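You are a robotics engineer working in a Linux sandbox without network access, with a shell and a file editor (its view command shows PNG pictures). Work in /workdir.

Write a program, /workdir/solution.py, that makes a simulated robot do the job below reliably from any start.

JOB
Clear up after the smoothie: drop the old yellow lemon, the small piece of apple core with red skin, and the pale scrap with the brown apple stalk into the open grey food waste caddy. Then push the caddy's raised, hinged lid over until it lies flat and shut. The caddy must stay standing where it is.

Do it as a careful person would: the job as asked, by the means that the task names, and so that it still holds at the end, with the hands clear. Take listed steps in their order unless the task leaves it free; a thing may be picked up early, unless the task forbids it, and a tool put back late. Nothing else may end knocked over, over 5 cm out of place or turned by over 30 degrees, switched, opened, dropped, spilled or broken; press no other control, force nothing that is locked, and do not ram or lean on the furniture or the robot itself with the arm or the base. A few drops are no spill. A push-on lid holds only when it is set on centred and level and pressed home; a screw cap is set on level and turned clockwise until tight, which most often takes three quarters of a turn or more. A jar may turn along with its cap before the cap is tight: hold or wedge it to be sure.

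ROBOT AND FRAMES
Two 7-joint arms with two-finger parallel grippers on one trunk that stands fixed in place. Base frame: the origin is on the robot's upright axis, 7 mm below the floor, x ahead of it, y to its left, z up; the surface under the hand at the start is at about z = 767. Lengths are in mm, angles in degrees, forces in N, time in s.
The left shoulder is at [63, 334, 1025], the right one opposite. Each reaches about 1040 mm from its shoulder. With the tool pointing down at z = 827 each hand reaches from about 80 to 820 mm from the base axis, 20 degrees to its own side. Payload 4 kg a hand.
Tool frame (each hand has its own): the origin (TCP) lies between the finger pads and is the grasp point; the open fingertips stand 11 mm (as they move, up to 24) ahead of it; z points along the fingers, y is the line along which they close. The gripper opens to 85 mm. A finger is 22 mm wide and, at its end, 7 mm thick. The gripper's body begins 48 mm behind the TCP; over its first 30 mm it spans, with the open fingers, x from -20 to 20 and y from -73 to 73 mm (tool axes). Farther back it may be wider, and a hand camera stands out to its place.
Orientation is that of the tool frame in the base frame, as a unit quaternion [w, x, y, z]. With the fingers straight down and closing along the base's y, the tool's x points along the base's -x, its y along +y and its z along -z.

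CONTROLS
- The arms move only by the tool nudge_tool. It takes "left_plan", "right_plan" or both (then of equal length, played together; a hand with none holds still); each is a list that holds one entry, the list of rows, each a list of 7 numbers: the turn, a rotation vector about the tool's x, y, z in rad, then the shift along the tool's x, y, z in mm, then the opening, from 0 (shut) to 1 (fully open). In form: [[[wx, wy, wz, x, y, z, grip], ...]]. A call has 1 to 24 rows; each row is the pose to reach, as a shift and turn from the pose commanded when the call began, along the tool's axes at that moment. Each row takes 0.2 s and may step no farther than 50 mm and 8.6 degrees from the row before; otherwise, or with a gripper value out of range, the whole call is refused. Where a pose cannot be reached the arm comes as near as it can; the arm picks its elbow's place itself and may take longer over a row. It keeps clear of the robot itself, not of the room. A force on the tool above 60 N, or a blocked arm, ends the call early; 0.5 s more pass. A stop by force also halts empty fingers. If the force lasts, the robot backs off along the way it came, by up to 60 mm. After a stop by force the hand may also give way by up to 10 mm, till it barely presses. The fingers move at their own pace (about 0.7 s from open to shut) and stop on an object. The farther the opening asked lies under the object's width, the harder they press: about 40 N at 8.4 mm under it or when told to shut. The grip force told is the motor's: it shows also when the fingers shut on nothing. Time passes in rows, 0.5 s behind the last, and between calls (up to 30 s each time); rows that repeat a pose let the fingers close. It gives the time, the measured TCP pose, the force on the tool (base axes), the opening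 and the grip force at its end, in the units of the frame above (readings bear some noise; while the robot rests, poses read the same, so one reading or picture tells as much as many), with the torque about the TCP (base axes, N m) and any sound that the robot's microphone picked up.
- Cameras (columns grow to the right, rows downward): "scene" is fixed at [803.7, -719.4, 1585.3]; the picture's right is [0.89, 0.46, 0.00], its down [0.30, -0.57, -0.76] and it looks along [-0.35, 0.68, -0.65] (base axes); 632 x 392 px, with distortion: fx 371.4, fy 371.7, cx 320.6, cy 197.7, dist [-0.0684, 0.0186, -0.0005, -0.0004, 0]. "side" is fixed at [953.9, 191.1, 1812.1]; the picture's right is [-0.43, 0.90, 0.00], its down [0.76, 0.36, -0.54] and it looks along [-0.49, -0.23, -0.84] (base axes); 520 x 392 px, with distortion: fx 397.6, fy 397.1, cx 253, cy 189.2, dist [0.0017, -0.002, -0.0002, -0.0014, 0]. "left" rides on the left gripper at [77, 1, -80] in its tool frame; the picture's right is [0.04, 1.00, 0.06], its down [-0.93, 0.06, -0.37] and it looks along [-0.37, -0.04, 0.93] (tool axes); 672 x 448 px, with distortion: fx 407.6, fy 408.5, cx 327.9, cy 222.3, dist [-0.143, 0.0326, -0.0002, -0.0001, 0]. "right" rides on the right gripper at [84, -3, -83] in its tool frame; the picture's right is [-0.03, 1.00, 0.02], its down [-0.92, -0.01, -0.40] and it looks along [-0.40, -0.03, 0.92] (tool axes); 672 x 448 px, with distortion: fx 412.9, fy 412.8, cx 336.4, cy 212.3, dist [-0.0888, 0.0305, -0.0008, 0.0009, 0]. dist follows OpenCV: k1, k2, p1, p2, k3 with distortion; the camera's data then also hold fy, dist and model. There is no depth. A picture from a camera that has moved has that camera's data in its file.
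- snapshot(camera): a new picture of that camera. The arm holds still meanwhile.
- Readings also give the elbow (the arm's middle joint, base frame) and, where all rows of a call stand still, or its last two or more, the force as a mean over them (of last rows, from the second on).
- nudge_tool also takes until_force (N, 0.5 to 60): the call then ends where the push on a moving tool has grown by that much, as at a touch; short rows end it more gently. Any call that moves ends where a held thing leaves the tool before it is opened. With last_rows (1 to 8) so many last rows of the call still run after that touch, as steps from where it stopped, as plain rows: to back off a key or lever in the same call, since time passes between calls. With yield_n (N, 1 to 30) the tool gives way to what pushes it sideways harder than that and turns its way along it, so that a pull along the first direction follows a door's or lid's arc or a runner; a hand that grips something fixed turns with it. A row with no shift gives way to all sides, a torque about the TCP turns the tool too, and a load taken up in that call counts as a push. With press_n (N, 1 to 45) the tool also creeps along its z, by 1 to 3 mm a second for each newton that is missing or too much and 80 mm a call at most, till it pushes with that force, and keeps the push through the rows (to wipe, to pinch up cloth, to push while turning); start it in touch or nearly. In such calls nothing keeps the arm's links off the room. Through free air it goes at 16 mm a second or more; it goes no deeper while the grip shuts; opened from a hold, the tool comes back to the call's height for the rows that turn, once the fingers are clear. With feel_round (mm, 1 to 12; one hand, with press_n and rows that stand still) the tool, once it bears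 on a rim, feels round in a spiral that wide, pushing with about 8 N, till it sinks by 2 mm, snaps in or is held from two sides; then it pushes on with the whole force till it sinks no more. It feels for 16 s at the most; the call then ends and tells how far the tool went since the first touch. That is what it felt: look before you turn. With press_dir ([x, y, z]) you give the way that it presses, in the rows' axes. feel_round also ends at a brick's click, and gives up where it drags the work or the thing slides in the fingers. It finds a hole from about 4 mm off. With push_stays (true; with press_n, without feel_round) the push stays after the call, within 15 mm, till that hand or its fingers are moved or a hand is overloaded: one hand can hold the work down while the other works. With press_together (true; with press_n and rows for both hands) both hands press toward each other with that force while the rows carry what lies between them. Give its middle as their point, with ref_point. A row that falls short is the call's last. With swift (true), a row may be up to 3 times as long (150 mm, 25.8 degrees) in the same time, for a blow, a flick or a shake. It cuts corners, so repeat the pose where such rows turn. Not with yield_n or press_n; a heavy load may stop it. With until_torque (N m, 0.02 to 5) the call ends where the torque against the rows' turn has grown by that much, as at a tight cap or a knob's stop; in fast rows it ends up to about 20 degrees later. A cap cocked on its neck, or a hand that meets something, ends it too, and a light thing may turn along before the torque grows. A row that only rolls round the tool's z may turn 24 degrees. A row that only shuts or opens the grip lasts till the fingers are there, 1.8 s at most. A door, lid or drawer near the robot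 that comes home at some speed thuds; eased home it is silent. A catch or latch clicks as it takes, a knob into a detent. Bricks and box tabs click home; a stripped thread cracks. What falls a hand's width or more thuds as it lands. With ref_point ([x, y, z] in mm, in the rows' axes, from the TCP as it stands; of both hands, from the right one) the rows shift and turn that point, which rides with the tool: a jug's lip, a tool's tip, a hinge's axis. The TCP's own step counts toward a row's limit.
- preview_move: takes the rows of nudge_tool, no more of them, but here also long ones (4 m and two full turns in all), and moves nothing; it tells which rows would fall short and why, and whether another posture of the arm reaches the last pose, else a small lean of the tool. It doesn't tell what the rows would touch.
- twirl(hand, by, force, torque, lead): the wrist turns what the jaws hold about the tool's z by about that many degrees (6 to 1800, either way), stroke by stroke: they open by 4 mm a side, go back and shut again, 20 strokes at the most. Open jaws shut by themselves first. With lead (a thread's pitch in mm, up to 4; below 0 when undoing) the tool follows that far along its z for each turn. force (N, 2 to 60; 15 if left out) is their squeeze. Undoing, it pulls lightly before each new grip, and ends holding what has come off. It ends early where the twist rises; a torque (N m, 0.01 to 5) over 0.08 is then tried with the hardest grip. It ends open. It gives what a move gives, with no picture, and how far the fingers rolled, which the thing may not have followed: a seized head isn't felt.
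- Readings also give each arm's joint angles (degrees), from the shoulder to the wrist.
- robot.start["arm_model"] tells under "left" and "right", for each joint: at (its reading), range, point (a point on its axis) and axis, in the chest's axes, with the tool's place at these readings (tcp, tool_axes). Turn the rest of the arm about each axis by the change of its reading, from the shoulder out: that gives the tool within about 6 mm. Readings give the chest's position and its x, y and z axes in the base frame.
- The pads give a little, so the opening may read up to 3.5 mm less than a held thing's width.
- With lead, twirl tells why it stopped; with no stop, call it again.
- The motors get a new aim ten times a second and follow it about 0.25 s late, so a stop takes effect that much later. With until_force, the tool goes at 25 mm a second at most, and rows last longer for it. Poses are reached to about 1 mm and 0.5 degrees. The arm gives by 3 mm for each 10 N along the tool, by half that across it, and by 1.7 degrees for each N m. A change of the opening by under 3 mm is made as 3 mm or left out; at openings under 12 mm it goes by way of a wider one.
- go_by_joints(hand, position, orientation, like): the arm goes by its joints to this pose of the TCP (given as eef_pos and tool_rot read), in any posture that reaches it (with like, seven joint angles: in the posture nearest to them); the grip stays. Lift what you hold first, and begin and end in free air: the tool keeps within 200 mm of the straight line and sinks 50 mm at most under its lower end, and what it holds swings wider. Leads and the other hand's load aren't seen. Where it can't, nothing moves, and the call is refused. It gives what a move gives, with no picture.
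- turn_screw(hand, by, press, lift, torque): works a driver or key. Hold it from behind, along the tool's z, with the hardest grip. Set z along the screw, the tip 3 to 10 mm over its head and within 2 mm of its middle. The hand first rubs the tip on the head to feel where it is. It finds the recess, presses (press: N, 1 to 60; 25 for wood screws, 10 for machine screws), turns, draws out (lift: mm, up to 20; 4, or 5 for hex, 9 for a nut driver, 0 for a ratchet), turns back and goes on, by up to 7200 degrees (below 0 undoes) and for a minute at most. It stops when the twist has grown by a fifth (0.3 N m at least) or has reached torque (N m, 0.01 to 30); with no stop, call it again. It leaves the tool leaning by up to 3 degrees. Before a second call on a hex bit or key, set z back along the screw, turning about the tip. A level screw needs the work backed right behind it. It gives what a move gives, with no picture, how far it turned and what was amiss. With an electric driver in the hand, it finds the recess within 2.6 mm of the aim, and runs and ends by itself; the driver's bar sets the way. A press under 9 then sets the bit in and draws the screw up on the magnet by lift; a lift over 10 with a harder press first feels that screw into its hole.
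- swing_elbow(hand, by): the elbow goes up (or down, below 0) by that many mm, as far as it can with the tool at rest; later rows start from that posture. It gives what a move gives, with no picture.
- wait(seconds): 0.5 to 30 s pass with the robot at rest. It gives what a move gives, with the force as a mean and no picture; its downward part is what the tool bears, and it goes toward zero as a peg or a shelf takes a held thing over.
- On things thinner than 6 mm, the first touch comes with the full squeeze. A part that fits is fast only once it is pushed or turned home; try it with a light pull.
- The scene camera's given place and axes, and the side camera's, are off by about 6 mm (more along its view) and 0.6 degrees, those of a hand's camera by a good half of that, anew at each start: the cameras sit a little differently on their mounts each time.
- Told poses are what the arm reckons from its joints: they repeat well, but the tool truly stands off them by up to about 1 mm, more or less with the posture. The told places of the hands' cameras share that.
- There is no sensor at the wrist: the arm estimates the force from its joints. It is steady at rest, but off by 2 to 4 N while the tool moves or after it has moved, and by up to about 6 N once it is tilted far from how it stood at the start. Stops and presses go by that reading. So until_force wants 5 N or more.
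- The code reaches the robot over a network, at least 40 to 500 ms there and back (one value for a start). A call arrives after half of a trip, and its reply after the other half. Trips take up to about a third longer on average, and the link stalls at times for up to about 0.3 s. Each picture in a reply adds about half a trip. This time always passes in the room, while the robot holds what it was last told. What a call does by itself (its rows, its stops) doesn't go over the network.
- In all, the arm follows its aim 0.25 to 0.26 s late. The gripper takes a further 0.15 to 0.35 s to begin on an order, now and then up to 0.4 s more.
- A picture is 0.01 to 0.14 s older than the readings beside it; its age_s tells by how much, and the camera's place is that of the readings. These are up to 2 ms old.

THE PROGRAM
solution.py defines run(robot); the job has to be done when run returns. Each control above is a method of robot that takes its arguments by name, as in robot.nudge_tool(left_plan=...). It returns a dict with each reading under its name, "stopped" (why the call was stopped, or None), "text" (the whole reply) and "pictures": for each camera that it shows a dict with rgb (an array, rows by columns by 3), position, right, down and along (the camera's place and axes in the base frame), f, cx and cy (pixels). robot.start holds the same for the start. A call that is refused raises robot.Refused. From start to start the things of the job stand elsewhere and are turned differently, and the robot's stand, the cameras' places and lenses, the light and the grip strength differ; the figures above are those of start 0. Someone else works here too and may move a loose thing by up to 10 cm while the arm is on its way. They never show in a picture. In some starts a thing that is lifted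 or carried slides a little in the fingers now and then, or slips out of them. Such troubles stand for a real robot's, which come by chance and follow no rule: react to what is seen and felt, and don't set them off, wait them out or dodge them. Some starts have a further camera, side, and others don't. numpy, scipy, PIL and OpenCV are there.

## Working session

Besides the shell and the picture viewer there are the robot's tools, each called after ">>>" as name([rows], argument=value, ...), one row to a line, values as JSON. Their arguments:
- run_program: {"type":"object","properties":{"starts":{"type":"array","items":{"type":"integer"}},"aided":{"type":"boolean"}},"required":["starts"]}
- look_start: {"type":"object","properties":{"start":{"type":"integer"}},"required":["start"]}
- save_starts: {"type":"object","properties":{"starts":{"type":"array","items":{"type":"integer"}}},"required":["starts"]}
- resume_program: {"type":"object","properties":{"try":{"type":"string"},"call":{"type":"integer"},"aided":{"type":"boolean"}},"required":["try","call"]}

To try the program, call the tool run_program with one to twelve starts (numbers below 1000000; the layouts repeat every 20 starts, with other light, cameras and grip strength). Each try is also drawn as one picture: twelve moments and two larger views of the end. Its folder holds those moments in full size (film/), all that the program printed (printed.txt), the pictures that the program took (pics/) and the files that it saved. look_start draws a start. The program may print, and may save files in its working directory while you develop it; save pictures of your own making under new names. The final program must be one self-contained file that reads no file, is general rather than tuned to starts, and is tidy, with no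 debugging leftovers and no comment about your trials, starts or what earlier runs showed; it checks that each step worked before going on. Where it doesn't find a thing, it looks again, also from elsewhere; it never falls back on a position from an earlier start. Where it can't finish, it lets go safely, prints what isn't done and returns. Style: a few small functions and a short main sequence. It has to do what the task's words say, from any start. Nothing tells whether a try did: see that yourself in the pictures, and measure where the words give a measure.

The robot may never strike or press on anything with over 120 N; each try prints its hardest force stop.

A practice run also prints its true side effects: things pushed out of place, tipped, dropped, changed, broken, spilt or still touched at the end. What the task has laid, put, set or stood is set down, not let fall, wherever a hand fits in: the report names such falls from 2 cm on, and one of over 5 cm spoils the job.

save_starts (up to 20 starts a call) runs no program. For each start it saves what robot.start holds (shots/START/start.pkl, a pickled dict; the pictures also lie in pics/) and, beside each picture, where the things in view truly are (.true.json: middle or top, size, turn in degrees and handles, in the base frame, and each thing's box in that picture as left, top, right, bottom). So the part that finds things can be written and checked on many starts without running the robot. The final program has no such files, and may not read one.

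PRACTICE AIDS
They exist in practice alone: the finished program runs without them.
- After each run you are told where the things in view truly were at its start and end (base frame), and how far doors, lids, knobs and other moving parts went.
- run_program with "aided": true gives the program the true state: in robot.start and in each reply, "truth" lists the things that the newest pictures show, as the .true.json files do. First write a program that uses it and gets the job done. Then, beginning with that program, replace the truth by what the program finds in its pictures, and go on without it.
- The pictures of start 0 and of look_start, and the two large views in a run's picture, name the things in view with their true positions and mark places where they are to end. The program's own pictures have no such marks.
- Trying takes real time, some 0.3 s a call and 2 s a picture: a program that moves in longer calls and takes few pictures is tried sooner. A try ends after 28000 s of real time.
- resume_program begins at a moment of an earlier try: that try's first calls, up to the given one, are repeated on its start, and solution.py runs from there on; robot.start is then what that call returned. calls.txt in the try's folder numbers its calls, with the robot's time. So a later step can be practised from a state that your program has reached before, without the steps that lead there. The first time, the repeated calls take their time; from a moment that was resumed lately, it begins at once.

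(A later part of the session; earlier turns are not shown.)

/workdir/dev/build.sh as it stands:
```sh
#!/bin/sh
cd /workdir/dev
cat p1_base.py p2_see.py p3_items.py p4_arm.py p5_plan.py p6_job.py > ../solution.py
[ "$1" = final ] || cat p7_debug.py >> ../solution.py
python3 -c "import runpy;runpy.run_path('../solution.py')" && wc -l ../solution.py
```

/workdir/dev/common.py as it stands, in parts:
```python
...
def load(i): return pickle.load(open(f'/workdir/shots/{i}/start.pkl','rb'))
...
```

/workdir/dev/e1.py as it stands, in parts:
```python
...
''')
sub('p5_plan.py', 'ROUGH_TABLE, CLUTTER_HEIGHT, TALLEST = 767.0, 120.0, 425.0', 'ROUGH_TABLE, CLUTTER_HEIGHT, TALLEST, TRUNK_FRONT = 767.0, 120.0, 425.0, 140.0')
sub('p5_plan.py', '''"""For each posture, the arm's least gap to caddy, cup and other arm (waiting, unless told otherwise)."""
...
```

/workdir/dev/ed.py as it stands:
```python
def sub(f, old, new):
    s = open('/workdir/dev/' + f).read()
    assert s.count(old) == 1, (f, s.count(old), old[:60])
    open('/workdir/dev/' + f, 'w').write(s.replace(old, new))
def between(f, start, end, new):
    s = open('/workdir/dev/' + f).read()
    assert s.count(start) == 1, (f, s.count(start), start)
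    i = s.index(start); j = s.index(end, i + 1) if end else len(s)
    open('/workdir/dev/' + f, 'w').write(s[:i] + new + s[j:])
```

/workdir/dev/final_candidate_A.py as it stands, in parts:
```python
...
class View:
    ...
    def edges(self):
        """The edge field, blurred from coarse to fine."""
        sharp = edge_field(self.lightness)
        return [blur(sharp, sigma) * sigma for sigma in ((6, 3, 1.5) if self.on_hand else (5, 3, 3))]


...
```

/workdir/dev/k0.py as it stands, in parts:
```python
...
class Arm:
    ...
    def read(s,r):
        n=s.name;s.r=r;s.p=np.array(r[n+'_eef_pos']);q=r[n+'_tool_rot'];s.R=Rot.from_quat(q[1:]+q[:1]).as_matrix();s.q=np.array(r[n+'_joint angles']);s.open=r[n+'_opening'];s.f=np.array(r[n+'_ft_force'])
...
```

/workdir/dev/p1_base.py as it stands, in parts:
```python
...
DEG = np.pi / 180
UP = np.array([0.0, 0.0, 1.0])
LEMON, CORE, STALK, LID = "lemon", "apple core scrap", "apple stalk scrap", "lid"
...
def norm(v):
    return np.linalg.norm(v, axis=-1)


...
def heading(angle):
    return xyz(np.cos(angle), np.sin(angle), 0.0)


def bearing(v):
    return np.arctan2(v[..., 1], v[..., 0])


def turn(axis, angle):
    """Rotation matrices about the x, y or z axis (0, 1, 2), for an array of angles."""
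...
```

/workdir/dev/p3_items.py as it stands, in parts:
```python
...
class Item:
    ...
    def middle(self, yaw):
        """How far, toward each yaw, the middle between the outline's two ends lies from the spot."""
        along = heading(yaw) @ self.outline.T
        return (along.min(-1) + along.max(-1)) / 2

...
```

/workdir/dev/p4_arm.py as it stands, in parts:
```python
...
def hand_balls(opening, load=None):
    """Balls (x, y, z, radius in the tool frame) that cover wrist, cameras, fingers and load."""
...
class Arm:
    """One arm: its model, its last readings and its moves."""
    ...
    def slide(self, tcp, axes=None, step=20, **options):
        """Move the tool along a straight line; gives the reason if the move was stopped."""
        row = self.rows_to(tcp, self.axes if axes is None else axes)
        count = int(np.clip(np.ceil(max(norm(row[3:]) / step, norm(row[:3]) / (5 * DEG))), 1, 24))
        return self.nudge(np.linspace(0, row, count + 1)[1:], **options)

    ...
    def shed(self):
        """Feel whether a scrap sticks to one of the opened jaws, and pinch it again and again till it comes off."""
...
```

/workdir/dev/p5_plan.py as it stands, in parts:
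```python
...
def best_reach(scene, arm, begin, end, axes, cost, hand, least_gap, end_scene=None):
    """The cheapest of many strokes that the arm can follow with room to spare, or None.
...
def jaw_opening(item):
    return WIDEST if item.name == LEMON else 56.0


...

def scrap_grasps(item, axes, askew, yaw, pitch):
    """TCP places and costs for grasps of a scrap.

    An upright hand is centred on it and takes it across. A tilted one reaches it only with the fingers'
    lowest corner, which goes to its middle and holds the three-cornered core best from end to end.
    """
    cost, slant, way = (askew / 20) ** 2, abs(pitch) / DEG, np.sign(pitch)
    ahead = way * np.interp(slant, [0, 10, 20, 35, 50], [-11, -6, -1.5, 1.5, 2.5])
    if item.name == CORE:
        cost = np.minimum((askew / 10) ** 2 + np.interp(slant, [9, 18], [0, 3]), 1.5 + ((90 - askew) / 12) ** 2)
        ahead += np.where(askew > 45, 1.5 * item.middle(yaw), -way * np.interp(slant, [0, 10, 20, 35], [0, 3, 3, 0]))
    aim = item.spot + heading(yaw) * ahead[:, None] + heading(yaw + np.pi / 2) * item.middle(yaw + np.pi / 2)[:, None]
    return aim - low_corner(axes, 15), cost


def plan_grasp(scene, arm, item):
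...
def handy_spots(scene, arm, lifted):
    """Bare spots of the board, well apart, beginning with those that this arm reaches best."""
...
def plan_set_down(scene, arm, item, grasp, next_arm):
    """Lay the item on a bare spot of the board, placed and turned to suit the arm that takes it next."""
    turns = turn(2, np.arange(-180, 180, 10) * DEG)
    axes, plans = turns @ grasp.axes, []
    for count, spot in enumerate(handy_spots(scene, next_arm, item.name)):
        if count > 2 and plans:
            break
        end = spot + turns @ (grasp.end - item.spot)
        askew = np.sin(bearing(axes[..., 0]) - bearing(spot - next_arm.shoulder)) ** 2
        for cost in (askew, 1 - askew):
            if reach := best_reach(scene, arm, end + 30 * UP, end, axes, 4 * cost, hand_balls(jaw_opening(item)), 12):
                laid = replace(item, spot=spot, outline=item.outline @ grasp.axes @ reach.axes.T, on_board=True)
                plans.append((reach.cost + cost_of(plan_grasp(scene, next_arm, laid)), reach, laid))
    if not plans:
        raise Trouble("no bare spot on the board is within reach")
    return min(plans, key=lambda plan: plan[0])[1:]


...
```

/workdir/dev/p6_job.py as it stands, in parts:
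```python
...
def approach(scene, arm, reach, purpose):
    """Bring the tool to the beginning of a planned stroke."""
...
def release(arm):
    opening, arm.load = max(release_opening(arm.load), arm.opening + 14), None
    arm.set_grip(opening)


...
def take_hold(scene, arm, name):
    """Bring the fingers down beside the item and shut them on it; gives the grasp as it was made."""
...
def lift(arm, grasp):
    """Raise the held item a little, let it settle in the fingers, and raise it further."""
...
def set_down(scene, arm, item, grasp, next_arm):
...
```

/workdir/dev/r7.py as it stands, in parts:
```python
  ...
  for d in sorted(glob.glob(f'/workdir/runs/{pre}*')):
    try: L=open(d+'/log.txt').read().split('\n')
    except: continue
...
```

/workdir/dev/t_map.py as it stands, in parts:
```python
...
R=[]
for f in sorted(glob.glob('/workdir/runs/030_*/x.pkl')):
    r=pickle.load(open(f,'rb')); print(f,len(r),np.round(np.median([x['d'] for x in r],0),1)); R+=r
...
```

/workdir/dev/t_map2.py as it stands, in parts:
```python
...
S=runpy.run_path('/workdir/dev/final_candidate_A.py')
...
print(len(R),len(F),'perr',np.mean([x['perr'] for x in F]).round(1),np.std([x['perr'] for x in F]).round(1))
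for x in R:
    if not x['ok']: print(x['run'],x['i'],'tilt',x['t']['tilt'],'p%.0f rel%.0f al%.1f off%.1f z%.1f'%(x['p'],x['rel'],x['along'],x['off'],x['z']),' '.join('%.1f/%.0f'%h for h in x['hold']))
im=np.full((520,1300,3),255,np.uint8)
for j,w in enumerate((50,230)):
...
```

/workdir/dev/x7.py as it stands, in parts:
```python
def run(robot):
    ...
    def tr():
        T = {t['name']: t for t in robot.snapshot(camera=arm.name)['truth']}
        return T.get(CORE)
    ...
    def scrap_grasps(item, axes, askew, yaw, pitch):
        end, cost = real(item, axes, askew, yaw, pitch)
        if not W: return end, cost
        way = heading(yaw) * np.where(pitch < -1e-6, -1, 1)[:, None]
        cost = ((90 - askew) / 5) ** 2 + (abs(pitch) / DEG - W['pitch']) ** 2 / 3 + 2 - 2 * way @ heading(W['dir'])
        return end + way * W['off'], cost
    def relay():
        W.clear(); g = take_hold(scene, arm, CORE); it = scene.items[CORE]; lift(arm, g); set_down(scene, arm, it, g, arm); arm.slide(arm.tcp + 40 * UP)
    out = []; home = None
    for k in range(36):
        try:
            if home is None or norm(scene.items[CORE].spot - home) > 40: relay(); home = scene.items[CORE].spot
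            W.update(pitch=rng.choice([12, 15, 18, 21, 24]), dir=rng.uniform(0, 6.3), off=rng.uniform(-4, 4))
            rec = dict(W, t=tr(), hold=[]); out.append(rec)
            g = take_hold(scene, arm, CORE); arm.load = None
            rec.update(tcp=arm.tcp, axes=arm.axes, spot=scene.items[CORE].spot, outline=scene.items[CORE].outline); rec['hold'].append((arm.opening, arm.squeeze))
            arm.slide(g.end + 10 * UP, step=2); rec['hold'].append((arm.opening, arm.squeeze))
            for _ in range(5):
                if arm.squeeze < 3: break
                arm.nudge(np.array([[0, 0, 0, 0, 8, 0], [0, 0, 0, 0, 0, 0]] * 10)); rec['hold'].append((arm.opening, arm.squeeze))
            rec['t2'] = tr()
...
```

```bash
cd /workdir/dev; ./build.sh final; python3 - <<'E'
import sys; sys.argv=['','051']
s=open('t_map2.py').read(); exec(s[:s.index("for x in R:\n    if not x['ok']")])
for x in R:
    x['o']=x['hold'][0][0]; x['late']=not x['ok'] and len(x['hold'])>3; x['lostreally']=not x['ok'] and x['t2'] and x['t2']['centre'][2]-x['t']['centre'][2]<4
    x['toapex']=x['along']*(1 if abs(x['rel']-328)<90 or x['rel']<30 else -1); x['dr']=(x['rel']-148+90)%180-90
def tab(G,key,edges): print('  ',key,' '.join('%s:%d/%d(%d late)'%(a,sum(x['ok'] for x in G if a<=x[key]<b),sum(a<=x[key]<b for x in G),sum(x['late'] for x in G if a<=x[key]<b)) for a,b in zip(edges,edges[1:])))
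print('flat',len(F),'other face',sum(x['ok'] for x in R if x['t']['tilt']>=10),'/',len(R)-len(F),'fails really off',sum(bool(x['lostreally']) for x in F),sum(not x['ok'] for x in F))
for run in sorted({x['run'] for x in R}):
    print(run,' '.join('%d%s'%(x['rel'],'.' if x['ok'] else 'x')+'t'*(x['t']['tilt']>=10) for x in R if x['run']==run))
for w in (148,328):
    G=[x for x in F if abs(x['rel']-w)<45]; print(w,len(G))
    tab(G,'p',[10,13,16,19,22,26]); tab(G,'along',[-14,-9,-6,-3,0,3,9]); tab(G,'dr',[-45,-12,-8,-4,0,5,45]); tab(G,'o',[10,20,24,27,30,40])
print([(x['i'],x['t']['centre']) for x in R if x['run']=='1015'][::3])
E
```

```text
1327 ../solution.py
157 145 perr -0.2 1.9
flat 145 other face 2 / 12 fails really off 49 51
1003 340x 322. 146x 151x 150. 335. 148x 146. 149. 149. 152. 150x 148x 148x 151x 142x 324. 329. 326. 324x 324. 328. 325. 329. 326. 326. 163. 326. 164. 323. 326.
1004 325. 148x 327. 143. 327. 323. 139x 198xt 203xt 30xt 28.t 33.t 209xt 210xt 209xt 212xt 209xt 207xt 209xt 144x 328.
1015 323. 326. 324. 323. 322. 324. 323. 325. 323. 149x 143x 323. 328x 139x 143x 145x 148x 148x 148x 148x 148x 147x 160. 159x 154x 162x 155x 158x 162. 167x 157x 161x 161x 161.
1018 322. 147. 325. 148. 325. 145. 142x 323. 322. 147. 321. 143. 323. 153. 143. 324. 322. 141. 321. 324. 140. 140. 142x 321. 335. 145. 162. 146. 140. 146. 145. 145. 145. 146. 139. 145.
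1024 146x 145x 329. 328. 328. 145. 150x 337x 149x 146. 151x 330x 144. 150x 326. 327. 149. 326. 325. 326. 337. 324x 323x 341x 145. 149. 149. 148x 333x 149x 330. 147. 150. 145x 323.
148 83
   p 10:10/16(3 late) 13:9/17(4 late) 16:9/23(3 late) 19:7/15(3 late) 22:6/12(1 late)
   along -14:10/19(3 late) -9:14/30(7 late) -6:13/23(4 late) -3:3/10(0 late) 0:0/0(0 late) 3:0/0(0 late)
   dr -45:0/0(0 late) -12:1/3(1 late) -8:7/12(2 late) -4:17/24(5 late) 0:9/28(6 late) 5:7/16(0 late)
   o 10:0/0(0 late) 20:9/16(6 late) 24:6/17(0 late) 27:8/21(7 late) 30:18/29(1 late)
328 62
   p 10:7/9(0 late) 13:11/12(0 late) 16:16/18(1 late) 19:8/11(2 late) 22:11/12(1 late)
   along -14:0/0(0 late) -9:0/0(0 late) -6:1/3(0 late) -3:13/17(3 late) 0:20/22(0 late) 3:18/19(1 late)
   dr -45:0/0(0 late) -12:0/0(0 late) -8:18/19(1 late) -4:24/26(0 late) 0:8/10(1 late) 5:3/7(2 late)
   o 10:0/0(0 late) 20:29/30(1 late) 24:17/18(0 late) 27:5/10(3 late) 30:2/4(0 late)
[(0, [696.0, 194.0, 780.0]), (3, [693.0, 206.0, 780.0]), (6, [697.0, 215.0, 780.0]), (9, [697.0, 234.0, 780.0]), (13, [727.0, 227.0, 780.0]), (16, [749.0, 247.0, 780.0]), (20, [721.0, 178.0, 773.0]), (23, [734.0, 157.0, 773.0]), (26, [731.0, 245.0, 773.0]), (29, [733.0, 237.0, 773.0]), (32, [742.0, 231.0, 773.0]), (35, [752.0, 231.0, 773.0])]
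```

```bash
cd /workdir/dev; python3 - <<'E'
import sys,re; sys.argv=['','051']
s=open('t_map2.py').read(); exec(s[:s.index("for x in R:\n    if not x['ok']")])
for w in (148,328):
    m=[]
    for x in F:
        if abs(x['rel']-w)<45:
            a=S['heading'](np.radians(x['rel']+x['t']['yaw']))@x['outline'].T; m.append((a.min()+a.max())/2)
    print(w,len(m),np.percentile(m,[1,5,25,50,75,95,99]).round(1),'perr',np.mean([x['perr'] for x in F if abs(x['rel']-w)<45]).round(1))
X=sum((pickle.load(open(f,'rb')) for f in glob.glob('/workdir/runs/030_*/x.pkl')+glob.glob('/workdir/runs/048_*/x.pkl')),[])
for w in (148,328):
  for lo,hi in ((20,30),(30,55)):
    G=[x for x in X if lo<x['pitch']<hi and x['t']['tilt']<10 and abs((np.degrees(x['yaw'])-x['t']['yaw'])%360-w)<16]
    ok=lambda x:bool(x['held'] and x['held'][1]>3)
    print(w,lo,' '.join('%d:%d/%d(%d wide)'%(a,sum(ok(x) for x in G if a<=x['along']<a+2),sum(a<=x['along']<a+2 for x in G),sum(bool(x['seq']) and x['seq'][-1][0]>26 for x in G if a<=x['along']<a+2)) for a in range(-8,8,2)))
T={5:(967,180,29),6:(905,43,-128),7:(838,25,8),8:(927,97,46),0:(795,35,-29),11:(828,112,-3),18:(946,130,94)}
for d in sorted(glob.glob('/workdir/runs/03[1-9]*')):
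    n=int(d.split('start')[1])
    if n%20 not in T: continue
    try: L=open(d+'/log.txt').read()
    except: continue
    m=re.findall(r"sight_near \('core scrap', \[([\d.-]+), ([\d.-]+)",L)
    if len(m)<2: continue
    x,y,a=T[n%20]; u=S['heading'](np.radians(a-30))[:2]; print(n,'apexdir',(a-30),round((np.array(m[1],float)-[x,y])@u-4,1),end='; ')
E
```

```text
157 145 perr -0.2 1.9
148 83 [-2.6 -2.6 -2.2 -2.  -1.6 -1.1 -0.2] perr -1.4
328 62 [0.3 1.  1.4 1.7 2.  2.4 2.9] perr 1.4
148 20 -8:0/0(0 wide) -6:1/1(0 wide) -4:6/6(3 wide) -2:7/7(7 wide) 0:4/5(5 wide) 2:8/8(8 wide) 4:0/0(0 wide) 6:0/0(0 wide)
148 30 -8:2/2(0 wide) -6:2/2(0 wide) -4:18/19(1 wide) -2:14/16(3 wide) 0:13/14(8 wide) 2:11/13(8 wide) 4:2/2(2 wide) 6:2/3(2 wide)
328 20 -8:1/2(1 wide) -6:2/3(2 wide) -4:8/9(6 wide) -2:5/6(1 wide) 0:11/12(0 wide) 2:14/14(0 wide) 4:0/0(0 wide) 6:0/0(0 wide)
328 30 -8:0/1(0 wide) -6:2/3(2 wide) -4:14/23(13 wide) -2:39/46(21 wide) 0:16/18(4 wide) 2:36/36(1 wide) 4:3/3(0 wide) 6:6/6(0 wide)
105 apexdir -1 1.6; 106 apexdir -158 -1.4; 108 apexdir 16 2.3; 107 apexdir -22 2.8; 111 apexdir -33 0.8; 118 apexdir 64 0.9; 120 apexdir -59 0.9; 127 apexdir -22 2.2; 200 apexdir -59 0.4; 205 apexdir -1 1.4; 206 apexdir -158 1.1; 207 apexdir -22 0.9; 208 apexdir 16 2.6; 211 apexdir -33 0.5; 218 apexdir 64 -0.3; 226 apexdir -158 -1.1; 238 apexdir 64 -0.5; 225 apexdir -1 2.1; 227 apexdir -22 1.8; 228 apexdir 16 1.7; 231 apexdir -33 -0.4; 246 apexdir -158 -1.0; 
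```

```bash
cd /workdir/dev; python3 - <<'E'
from ed import *
between('p5_plan.py','''def scrap_grasps(''','''    aim = item.spot + heading(yaw) * ahead''','''def scrap_grasps(item, axes, askew, yaw, pitch):
    """TCP places and costs for grasps of a scrap.

    An upright hand is centred on it and takes it across. A tilted one reaches it only with the fingers' lowest
    corner, which holds the three-cornered core best lengthwise, near its apex and clear of its thin tip.
    """
    cost, slant, way = (askew / 20) ** 2, abs(pitch) / DEG, np.sign(pitch)
    ahead = way * np.interp(slant, [0, 10, 20, 35, 50], [-11, -6, -1.5, 1.5, 2.5])
    if item.name == CORE:
        apex = np.clip(item.middle(yaw), -1, 1)
        across = (askew / 10) ** 2 + np.interp(slant, [10, 25], [0, 3])
        lengthwise = 1.2 + ((90 - askew) / 12) ** 2 + (way * apex < 0.8) * np.interp(slant, [24, 36], [3, 0.3])
        cost = np.minimum(across, lengthwise)
        ahead = np.where(askew > 45, 4.5 * apex - way, ahead - way * np.interp(slant, [0, 10, 20, 35], [0, 3, 3, 0]))
''')
between('p5_plan.py','''        askew = np.sin(bearing(axes[..., 0]) - bearing(spot - next_arm''','''                laid = replace(''','''        for quarter in np.arange(4) * np.pi / 2:
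            cost = 8 - 8 * np.cos(bearing(axes[..., 0]) - bearing(spot - next_arm.shoulder) - quarter)
            if reach := best_reach(scene, arm, end + 30 * UP, end, axes, cost, hand_balls(jaw_opening(item)), 12):
''')
sub('x7.py',"cost = ((90 - askew) / 5) ** 2 +","cost = 3 * cost + 20 * (askew < 45) +")
sub('x7.py',"pitch=rng.choice([12, 15, 18, 21, 24])","pitch=rng.choice([18, 24, 36, 42, 42, 51])")
sub('x7.py',"dir=rng.uniform(0, 6.3),","dir=rng.uniform(0, 6.3) if k % 2 == 0 or not (t0 := tr()) else (t0['yaw'] + 148) * DEG,")
sub('x7.py',"off=rng.uniform(-4, 4)","off=rng.uniform(-2, 2)")
sub('x7.py',"def relay():\n        W.clear(); g = take_hold(scene, arm, CORE); it = scene.items[CORE]; lift(arm, g); set_down(scene, arm, it, g, arm); arm.slide(arm.tcp + 40 * UP)",
'''def relay(want):
        W.clear(); g = take_hold(scene, arm, CORE); it = scene.items[CORE]; t = tr(); lift(arm, g)
        spot = list(handy_spots(scene, arm, CORE))[:6]; spot = min(spot, key=lambda s: norm(s - scene.board.mean(0)))
        ang = np.arange(-180, 180, 5) * DEG; T = turn(2, ang); end = spot + T @ (g.end - it.spot)
        r = best_reach(scene, arm, end + 30 * UP, end, T @ g.axes, 30 - 30 * np.cos(ang + (t['yaw'] + want) * DEG - bearing(spot - arm.shoulder)), hand_balls(56), 12)
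        approach(scene, arm, r, 'x'); arm.slide(r.end - 4 * UP, step=2, until_force=5); release(arm); arm.slide(r.begin); arm.shed(); arm.slide(arm.tcp + 40 * UP)
        scene.items[CORE] = replace(it, spot=spot, outline=it.outline @ g.axes @ r.axes.T)''')
sub('x7.py',"if home is None or norm(scene.items[CORE].spot - home) > 40: relay();","if home is None or k == 22 or norm(scene.items[CORE].spot - home) > 40: relay(148 if k < 22 else 328);")
E
cat p1_base.py p2_see.py p3_items.py p4_arm.py p5_plan.py p6_job.py x7.py > ../solution.py; python3 -m py_compile ../solution.py; awk 'length>120' p5_plan.py
```

```text
(no output)
```

>>> run_program(starts=[1003,1006,1014,1016], aided=true)

```text
start 1003: the program crashed; ended at 964 s after 533 calls; force stops 0; side effects: core scrap is still touched; picture: runs/052_start1003/film.png
truly, at the start (base frame, mm): apple core scrap middle [660.0, 281.0, 764.0], turned 80.0 degrees; caddy top [517.0, -237.0, 755.0], turned -76.0 degrees; apple stalk scrap middle [722.0, 288.0, 762.0], turned -79.0 degrees; lemon middle [528.0, -33.0, 778.0], turned 53.0 degrees; food waste caddy lid middle [610.0, -215.0, 1043.0], turned to 85.0 degrees (shut 0.0, open 108.0); food waste caddy handle middle [611.0, -215.0, 908.0], turned to -94.0 degrees (shut -94.0, open 94.0)
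truly, at the end (base frame, mm): apple core scrap middle [781.0, 172.0, 795.0], turned -139.0 degrees; caddy top [517.0, -237.0, 755.0], turned -76.0 degrees; apple stalk scrap middle [752.0, 291.0, 762.0], turned -77.0 degrees; lemon middle [528.0, -33.0, 778.0], turned 53.0 degrees; food waste caddy lid middle [610.0, -215.0, 1043.0], turned to 85.0 degrees (shut 0.0, open 108.0); chopping board middle [857.0, 226.0, 754.0], turned 177.0 degrees; apple pip middle [883.0, 206.0, 759.0], turned -136.0 degrees; tall blender cup middle [589.0, 385.0, 871.0], turned 174.0 degrees; white bowl middle [996.0, -48.0, 788.0], turned -85.0 degrees; steel tall-cup rotor middle [1100.0, 102.0, 780.0], turned to 0.0 degrees (shut 0.0, open 360.0); black tall-cup lid middle [1100.0, 102.0, 768.0], turned -49.0 degrees; raspberry middle [759.0, 549.0, 766.0], turned -116.0 degrees; raspberry middle [732.0, 553.0, 765.0], turned -163.0 degrees; raspberry middle [778.0, 567.0, 765.0], turned -38.0 degrees; raspberry middle [750.0, 579.0, 766.0], turned -85.0 degrees; green berry dish middle [750.0, 579.0, 766.0], turned -85.0 degrees
truly, parts that move: food waste caddy lid turns from 0 (shut) to 108 (open) degrees: 85 at the start, 85 to 85 on the way, 85 at the end; food waste caddy handle turns from -94 (shut) to 94 (open) degrees: -94 at the start, -94 to -94 on the way, -94 at the end; steel tall-cup rotor turns from 0 (shut) to 360 (open) degrees: -0 at the start, -0 to -0 on the way, 0 at the end
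Traceback (most recent call last):
  File "solution.py", line 1359, in run
    if home is None or k == 22 or norm(scene.items[CORE].spot - home) > 40: relay(148 if k < 22 else 328); home = scene.items[CORE].spot
                                                                            ~~~~~^^^^^^^^^^^^^^^^^^^^^^^^
  File "solution.py", line 1353, in relay
    r = best_reach(scene, arm, end + 30 * UP, end, T @ g.axes, 30 - 30 * np.cos(ang + (t['yaw'] + want) * DEG - bearing(spot - arm.shoulder)), hand_balls(56), 12)
                                                                                       ~^^^^^^^
TypeError: 'NoneType' object is not subscriptable

start 1006: the program ran to its end; ended at 2673 s after 1288 calls; force stops 0; side effects: none; picture: runs/052_start1006/film.png
truly, at the start (base frame, mm): apple core scrap middle [905.0, 43.0, 765.0], turned -128.0 degrees; caddy top [626.0, -340.0, 755.0], turned -19.0 degrees; apple stalk scrap middle [977.0, 121.0, 762.0], turned -76.0 degrees; lemon middle [540.0, -145.0, 778.0], turned -132.0 degrees; food waste caddy lid middle [657.0, -248.0, 1051.0], turned to 85.0 degrees (shut 0.0, open 108.0)
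truly, at the end (base frame, mm): apple core scrap middle [900.0, 17.0, 765.0], turned -70.0 degrees; caddy top [626.0, -340.0, 755.0], turned -19.0 degrees; apple stalk scrap middle [1000.0, 142.0, 762.0], turned -81.0 degrees; lemon middle [540.0, -145.0, 778.0], turned -132.0 degrees; food waste caddy lid middle [657.0, -248.0, 1051.0], turned to 85.0 degrees (shut 0.0, open 108.0)
truly, parts that move: food waste caddy lid turns from 0 (shut) to 108 (open) degrees: 85 at the start, 85 to 85 on the way, 85 at the end; food waste caddy handle turns from -94 (shut) to 94 (open) degrees: -94 at the start, -94 to -94 on the way, -94 at the end; steel tall-cup rotor turns from 0 (shut) to 360 (open) degrees: -0 at the start, -0 to -0 on the way, 0 at the end
31 the apple core scrap slipped out of the fingers
........x..x..........x.....x00.

start 1014: the program ran to its end; ended at 2030 s after 949 calls; force stops 0; side effects: board was pushed out of place; picture: runs/052_start1014/film.png
truly, at the start (base frame, mm): apple core scrap middle [807.0, 204.0, 766.0], turned -126.0 degrees; apple stalk scrap middle [900.0, 24.0, 764.0], turned 83.0 degrees; lemon middle [629.0, 50.0, 783.0], turned -90.0 degrees; food waste caddy lid middle [670.0, -166.0, 1037.0], turned to 85.0 degrees (shut 0.0, open 108.0)
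truly, at the end (base frame, mm): apple core scrap middle [721.0, 191.0, 759.0], turned 122.0 degrees; apple stalk scrap middle [964.0, 74.0, 764.0], turned 72.0 degrees; lemon middle [629.0, 50.0, 783.0], turned -90.0 degrees; food waste caddy lid middle [670.0, -166.0, 1037.0], turned to 85.0 degrees (shut 0.0, open 108.0)
truly, parts that move: food waste caddy lid turns from 0 (shut) to 108 (open) degrees: 85 at the start, 85 to 85 on the way, 85 at the end; food waste caddy handle turns from -94 (shut) to 94 (open) degrees: -94 at the start, -94 to -94 on the way, -94 at the end; steel tall-cup rotor turns from 0 (shut) to 360 (open) degrees: -0 at the start, -0 to -0 on the way, -0 at the end
33 the apple core scrap is not where it was
.x........x..........x

start 1016: the program crashed; ended at 1982 s after 843 calls; force stops 0; side effects: core scrap is still touched; picture: runs/052_start1016/film.png
truly, at the start (base frame, mm): apple core scrap middle [864.0, -133.0, 775.0], turned -133.0 degrees; apple stalk scrap middle [856.0, 66.0, 773.0], turned 41.0 degrees; lemon middle [523.0, -17.0, 788.0], turned 172.0 degrees; food waste caddy lid middle [369.0, -347.0, 1053.0], turned to 85.0 degrees (shut 0.0, open 108.0); food waste caddy handle middle [368.0, -347.0, 918.0], turned to -94.0 degrees (shut -94.0, open 94.0); apple piece middle [690.0, 134.0, 927.0], turned 127.0 degrees; raspberry middle [705.0, 131.0, 931.0], turned 172.0 degrees; apple piece middle [724.0, 141.0, 938.0], turned 52.0 degrees
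truly, at the end (base frame, mm): apple core scrap middle [828.0, -151.0, 803.0], turned -157.0 degrees; apple stalk scrap middle [859.0, 59.0, 773.0], turned 39.0 degrees; lemon middle [523.0, -17.0, 788.0], turned 172.0 degrees; food waste caddy lid middle [369.0, -347.0, 1053.0], turned to 85.0 degrees (shut 0.0, open 108.0); apple pip middle [897.0, -23.0, 770.0], turned -82.0 degrees; chopping board middle [924.0, -45.0, 765.0], turned 171.0 degrees; apple pip middle [910.0, -31.0, 770.0], turned -177.0 degrees; apple pip middle [949.0, -67.0, 770.0], turned -142.0 degrees; apple pip middle [993.0, -63.0, 770.0], turned -22.0 degrees; white bowl middle [1047.0, -330.0, 799.0], turned -94.0 degrees; raspberry middle [705.0, 131.0, 931.0], turned 172.0 degrees; apple piece middle [724.0, 141.0, 938.0], turned 52.0 degrees; apple piece middle [690.0, 134.0, 927.0], turned 127.0 degrees; tall blender cup middle [706.0, 157.0, 881.0], turned 165.0 degrees; steel tall-cup rotor middle [1153.0, -193.0, 791.0], turned to -0.0 degrees (shut 0.0, open 360.0); black tall-cup lid middle [1153.0, -193.0, 778.0], turned -54.0 degrees
truly, parts that move: food waste caddy lid turns from 0 (shut) to 108 (open) degrees: 85 at the start, 85 to 85 on the way, 85 at the end; food waste caddy handle turns from -94 (shut) to 94 (open) degrees: -94 at the start, -94 to -94 on the way, -94 at the end; steel tall-cup rotor turns from 0 (shut) to 360 (open) degrees: -0 at the start, -0 to -0 on the way, -0 at the end
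Traceback (most recent call last):
  File "solution.py", line 1359, in run
    if home is None or k == 22 or norm(scene.items[CORE].spot - home) > 40: relay(148 if k < 22 else 328); home = scene.items[CORE].spot
                                                                            ~~~~~^^^^^^^^^^^^^^^^^^^^^^^^
  File "solution.py", line 1353, in relay
    r = best_reach(scene, arm, end + 30 * UP, end, T @ g.axes, 30 - 30 * np.cos(ang + (t['yaw'] + want) * DEG - bearing(spot - arm.shoulder)), hand_balls(56), 12)
                                                                                       ~^^^^^^^
TypeError: 'NoneType' object is not subscriptable
```

```bash
cd /workdir/dev; ./build.sh final; python3 - <<'E'
import sys; sys.argv=['','052']
s=open('t_map2.py').read(); exec(s[:s.index("im=np.full")])
for x in R:
    x['o']=x['hold'][0][0]; x['late']=not x['ok'] and len(x['hold'])>3; x['dr']=(x['rel']-148+90)%180-90
def tab(G,key,edges): print('  ',key,' '.join('%s:%d/%d'%(a,sum(x['ok'] for x in G if a<=x[key]<b),sum(a<=x[key]<b for x in G)) for a,b in zip(edges,edges[1:])))
for w in (148,328):
    G=[x for x in F if abs(x['rel']-w)<45]; print(w,len(G))
    tab(G,'p',[10,30,39,46,60]); tab(G,'along',[-12,-7,-5,-3,0,3,5,7,12]); tab(G,'dr',[-45,-12,-8,-4,0,5,45]); tab(G,'o',[10,20,24,27,30,40])
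for r in ('1014','1006','1016'): print(r,[(round(x['p']),*[int(v) for v in x['t']['centre'][:2]]) for x in R if x['run']==r][:14])
E
```

```text
1330 ../solution.py
87 86 perr 0.2 1.6
1003 2 tilt 0 p18 rel147 al-6.0 off-0.2 z-0.7 29.1/21 23.7/0
1003 4 tilt 0 p18 rel149 al-8.4 off-2.0 z1.6 22.1/25 21.1/22 21.1/22 21.1/22 15.2/0
1003 8 tilt 0 p36 rel144 al-4.5 off1.8 z-0.3 22.7/26 22.7/27 22.1/28 21.6/25 21.6/26 21.6/25 14.7/0
1003 9 tilt 0 p18 rel148 al-6.2 off1.0 z-0.5 29.6/26 22.4/0
1003 10 tilt 0 p42 rel147 al-8.0 off-1.2 z-0.3 21.1/26 21.1/26 21.1/26 21.1/26 21.1/25 21.1/26 14.4/0
1003 11 tilt 0 p18 rel151 al-4.1 off-0.8 z2.5 21.6/20 21.6/20 16.3/0
1006 8 tilt 0 p42 rel151 al-6.0 off-0.6 z1.3 21.5/17 21.5/17 21.5/18 21.5/17 21.2/16 15.5/0
1006 11 tilt 0 p33 rel164 al0.3 off1.2 z1.4 30.8/19 24.8/1
1006 22 tilt 0 p51 rel158 al-6.6 off-1.6 z1.0 21.2/17 21.2/17 21.2/17 21.2/16 20.8/15 15.5/0
1006 28 tilt 0 p39 rel56 al3.3 off1.8 z3.2 19.5/21 12.8/0
1014 1 tilt 0 p51 rel157 al-4.8 off1.1 z-0.0 20.7/22 20.7/22 20.4/21 20.4/20 19.5/13 16.8/0
1014 10 tilt 0 p51 rel330 al4.3 off-1.8 z-0.3 30.0/22 30.0/22 30.0/22 30.0/22 30.0/22 25.5/0
1014 21 tilt 0 p18 rel328 al6.9 off0.8 z-0.1 20.7/32 20.7/32 20.7/32 20.7/31 20.7/31 20.7/32 15.3/0
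1016 3 tilt 0 p21 rel139 al-5.9 off1.8 z-0.1 30.4/32 30.4/32 30.0/31 24.4/0
148 60
   p 10:11/16 30:14/16 39:16/18 46:8/10
   along -12:10/12 -7:19/24 -5:18/21 -3:1/1 0:0/1 3:0/0 5:1/1 7:0/0
   dr -45:0/0 -12:3/4 -8:5/5 -4:18/21 0:20/24 5:3/6
   o 10:1/1 20:43/50 24:4/4 27:0/2 30:1/3
328 19
   p 10:5/6 30:6/6 39:6/6 46:0/1
   along -12:0/0 -7:0/0 -5:0/0 -3:0/0 0:0/0 3:4/5 5:10/11 7:3/3
   dr -45:2/2 -12:0/0 -8:1/1 -4:7/7 0:7/9 5:0/0
   o 10:0/0 20:16/17 24:1/1 27:0/0 30:0/1
1014 [(36, 831, 145), (51, 833, 141), (42, 841, 119), (36, 841, 120), (18, 840, 121), (36, 839, 121), (42, 836, 122), (42, 833, 123), (21, 832, 126), (24, 830, 127), (51, 829, 130), (36, 818, 127), (42, 815, 127), (36, 813, 128)]
1006 [(30, 900, -28), (51, 902, -29), (30, 905, -29), (33, 907, -31), (33, 909, -32), (33, 912, -33), (33, 914, -34), (36, 917, -36), (42, 918, -39), (40, 929, -48), (36, 898, -26), (33, 899, -29), (42, 902, -31), (36, 905, -31)]
1016 [(24, 821, -126), (21, 823, -126), (42, 825, -127), (21, 827, -129), (42, 834, -129), (51, 838, -141), (24, 839, -142), (51, 842, -143), (27, 845, -147), (27, 848, -148), (37, 848, -150), (27, 850, -151), (51, 852, -154), (42, 821, -127)]
```

```bash
cd /workdir/dev; python3 - <<'E'
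from ed import *
sub('p5_plan.py',"""        ahead = np.where(askew > 45, 4.5 * apex - way, ahead - way * np.interp(slant, [0, 10, 20, 35], [0, 3, 3, 0]))
""","""        ahead -= way * np.interp(slant, [0, 10, 20, 35], [0, 3, 3, 0])
        ahead = np.where(askew > 45, 3.2 * apex - 0.5 * way, ahead)
""")
E
cat > x8.py <<'E'

def run(robot):
    s = robot.start
    hand = 'left' if s['left_eef_pos'][2] < s['right_eef_pos'][2] else 'right'
    s['pictures'] = robot.snapshot(camera=hand)['pictures']
    arm = Arm(robot, hand); arm.load = CORE; release(arm)
    c = lambda: [t['centre'] for t in robot.snapshot(camera=hand)['truth'] if t['name'] == CORE]
    print('opened', c()); arm.shed(); print('after', c(), arm.heard, arm.opening); arm.slide(arm.tcp + 110 * UP); print(c())
E
cat p1_base.py p2_see.py p3_items.py p4_arm.py p5_plan.py p6_job.py x8.py > ../solution.py
```

```text
(no output)
```

>>> resume_program(try="041_start306", call=120, aided=true)

```text
start 306: the program ran to its end; ended at 325 s after 41 calls; force stops 0; side effects: none; picture: runs/053_start306/film.png
truly, at the start (base frame, mm): apple core scrap middle [905.0, 43.0, 765.0], turned -128.0 degrees; caddy top [626.0, -340.0, 755.0], turned -19.0 degrees; apple stalk scrap middle [977.0, 121.0, 762.0], turned -76.0 degrees; lemon middle [540.0, -145.0, 778.0], turned -132.0 degrees; food waste caddy lid middle [657.0, -248.0, 1051.0], turned to 85.0 degrees (shut 0.0, open 108.0)
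truly, at the end (base frame, mm): apple core scrap middle [680.0, -322.0, 758.0], turned 16.0 degrees; caddy top [626.0, -340.0, 755.0], turned -19.0 degrees; apple stalk scrap middle [977.0, 121.0, 762.0], turned -76.0 degrees; lemon middle [600.0, -334.0, 783.0], turned 71.0 degrees; food waste caddy lid middle [657.0, -249.0, 1051.0], turned to 85.0 degrees (shut 0.0, open 108.0); food waste caddy handle middle [658.0, -247.0, 912.0], turned to -94.0 degrees (shut -94.0, open 94.0); food waste caddy middle [626.0, -340.0, 850.0], turned -19.0 degrees; glass mug middle [891.0, -620.0, 807.0], turned -94.0 degrees
truly, parts that move: food waste caddy lid turns from 0 (shut) to 108 (open) degrees: 85 at the start, 85 to 85 on the way, 85 at the end; food waste caddy handle turns from -94 (shut) to 94 (open) degrees: -94 at the start, -94 to -94 on the way, -94 at the end; steel tall-cup rotor turns from 0 (shut) to 360 (open) degrees: -0 at the start, -0 to -0 on the way, -0 at the end
opened [[609.0, -344.0, 902.0]]
after [[680.0, -322.0, 758.0]]  50.4
[[680.0, -322.0, 758.0]]
```

>>> resume_program(try="041_start305", call=123, aided=true)

```text
start 305: the program ran to its end; ended at 324 s after 23 calls; force stops 0; side effects: none; picture: runs/054_start305/film.png
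truly, at the start (base frame, mm): apple core scrap middle [967.0, 180.0, 770.0], turned 29.0 degrees; caddy top [440.0, 4.0, 761.0], turned -95.0 degrees; apple stalk scrap middle [856.0, 275.0, 768.0], turned -75.0 degrees; lemon middle [540.0, 205.0, 787.0], turned 46.0 degrees; food waste caddy lid middle [536.0, -5.0, 1054.0], turned to 85.0 degrees (shut 0.0, open 108.0); food waste caddy handle middle [537.0, -5.0, 916.0], turned to -94.0 degrees (shut -94.0, open 94.0); food waste caddy middle [440.0, 4.0, 854.0], turned -95.0 degrees
truly, at the end (base frame, mm): apple core scrap middle [441.0, -37.0, 764.0], turned -46.0 degrees; caddy top [440.0, 4.0, 761.0], turned -95.0 degrees; apple stalk scrap middle [860.0, 269.0, 768.0], turned -76.0 degrees; lemon middle [394.0, 57.0, 788.0], turned -95.0 degrees; food waste caddy lid middle [535.0, -5.0, 1054.0], turned to 84.9 degrees (shut 0.0, open 108.0); food waste caddy handle middle [537.0, -5.0, 916.0], turned to -94.0 degrees (shut -94.0, open 94.0); food waste caddy middle [440.0, 4.0, 854.0], turned -95.0 degrees; apple piece middle [641.0, 370.0, 923.0], turned 133.0 degrees; raspberry middle [655.0, 369.0, 926.0], turned 178.0 degrees; apple piece middle [633.0, 390.0, 927.0], turned -83.0 degrees
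truly, parts that move: food waste caddy lid turns from 0 (shut) to 108 (open) degrees: 85 at the start, 84.9 to 85 on the way, 84.9 at the end; food waste caddy handle turns from -94 (shut) to 94 (open) degrees: -94 at the start, -94 to -94 on the way, -94 at the end; steel tall-cup rotor turns from 0 (shut) to 360 (open) degrees: -0 at the start, -0 to -0 on the way, -0 at the end
opened [[454.0, -9.0, 921.0]]
after [[441.0, -37.0, 764.0]] heard: thud 50.5
[[441.0, -37.0, 764.0]]
```

```bash
cd /workdir/dev; ./build.sh final; awk 'length>120' ../solution.py; cp ../solution.py final_candidate_B.py
```

```text
1331 ../solution.py
```

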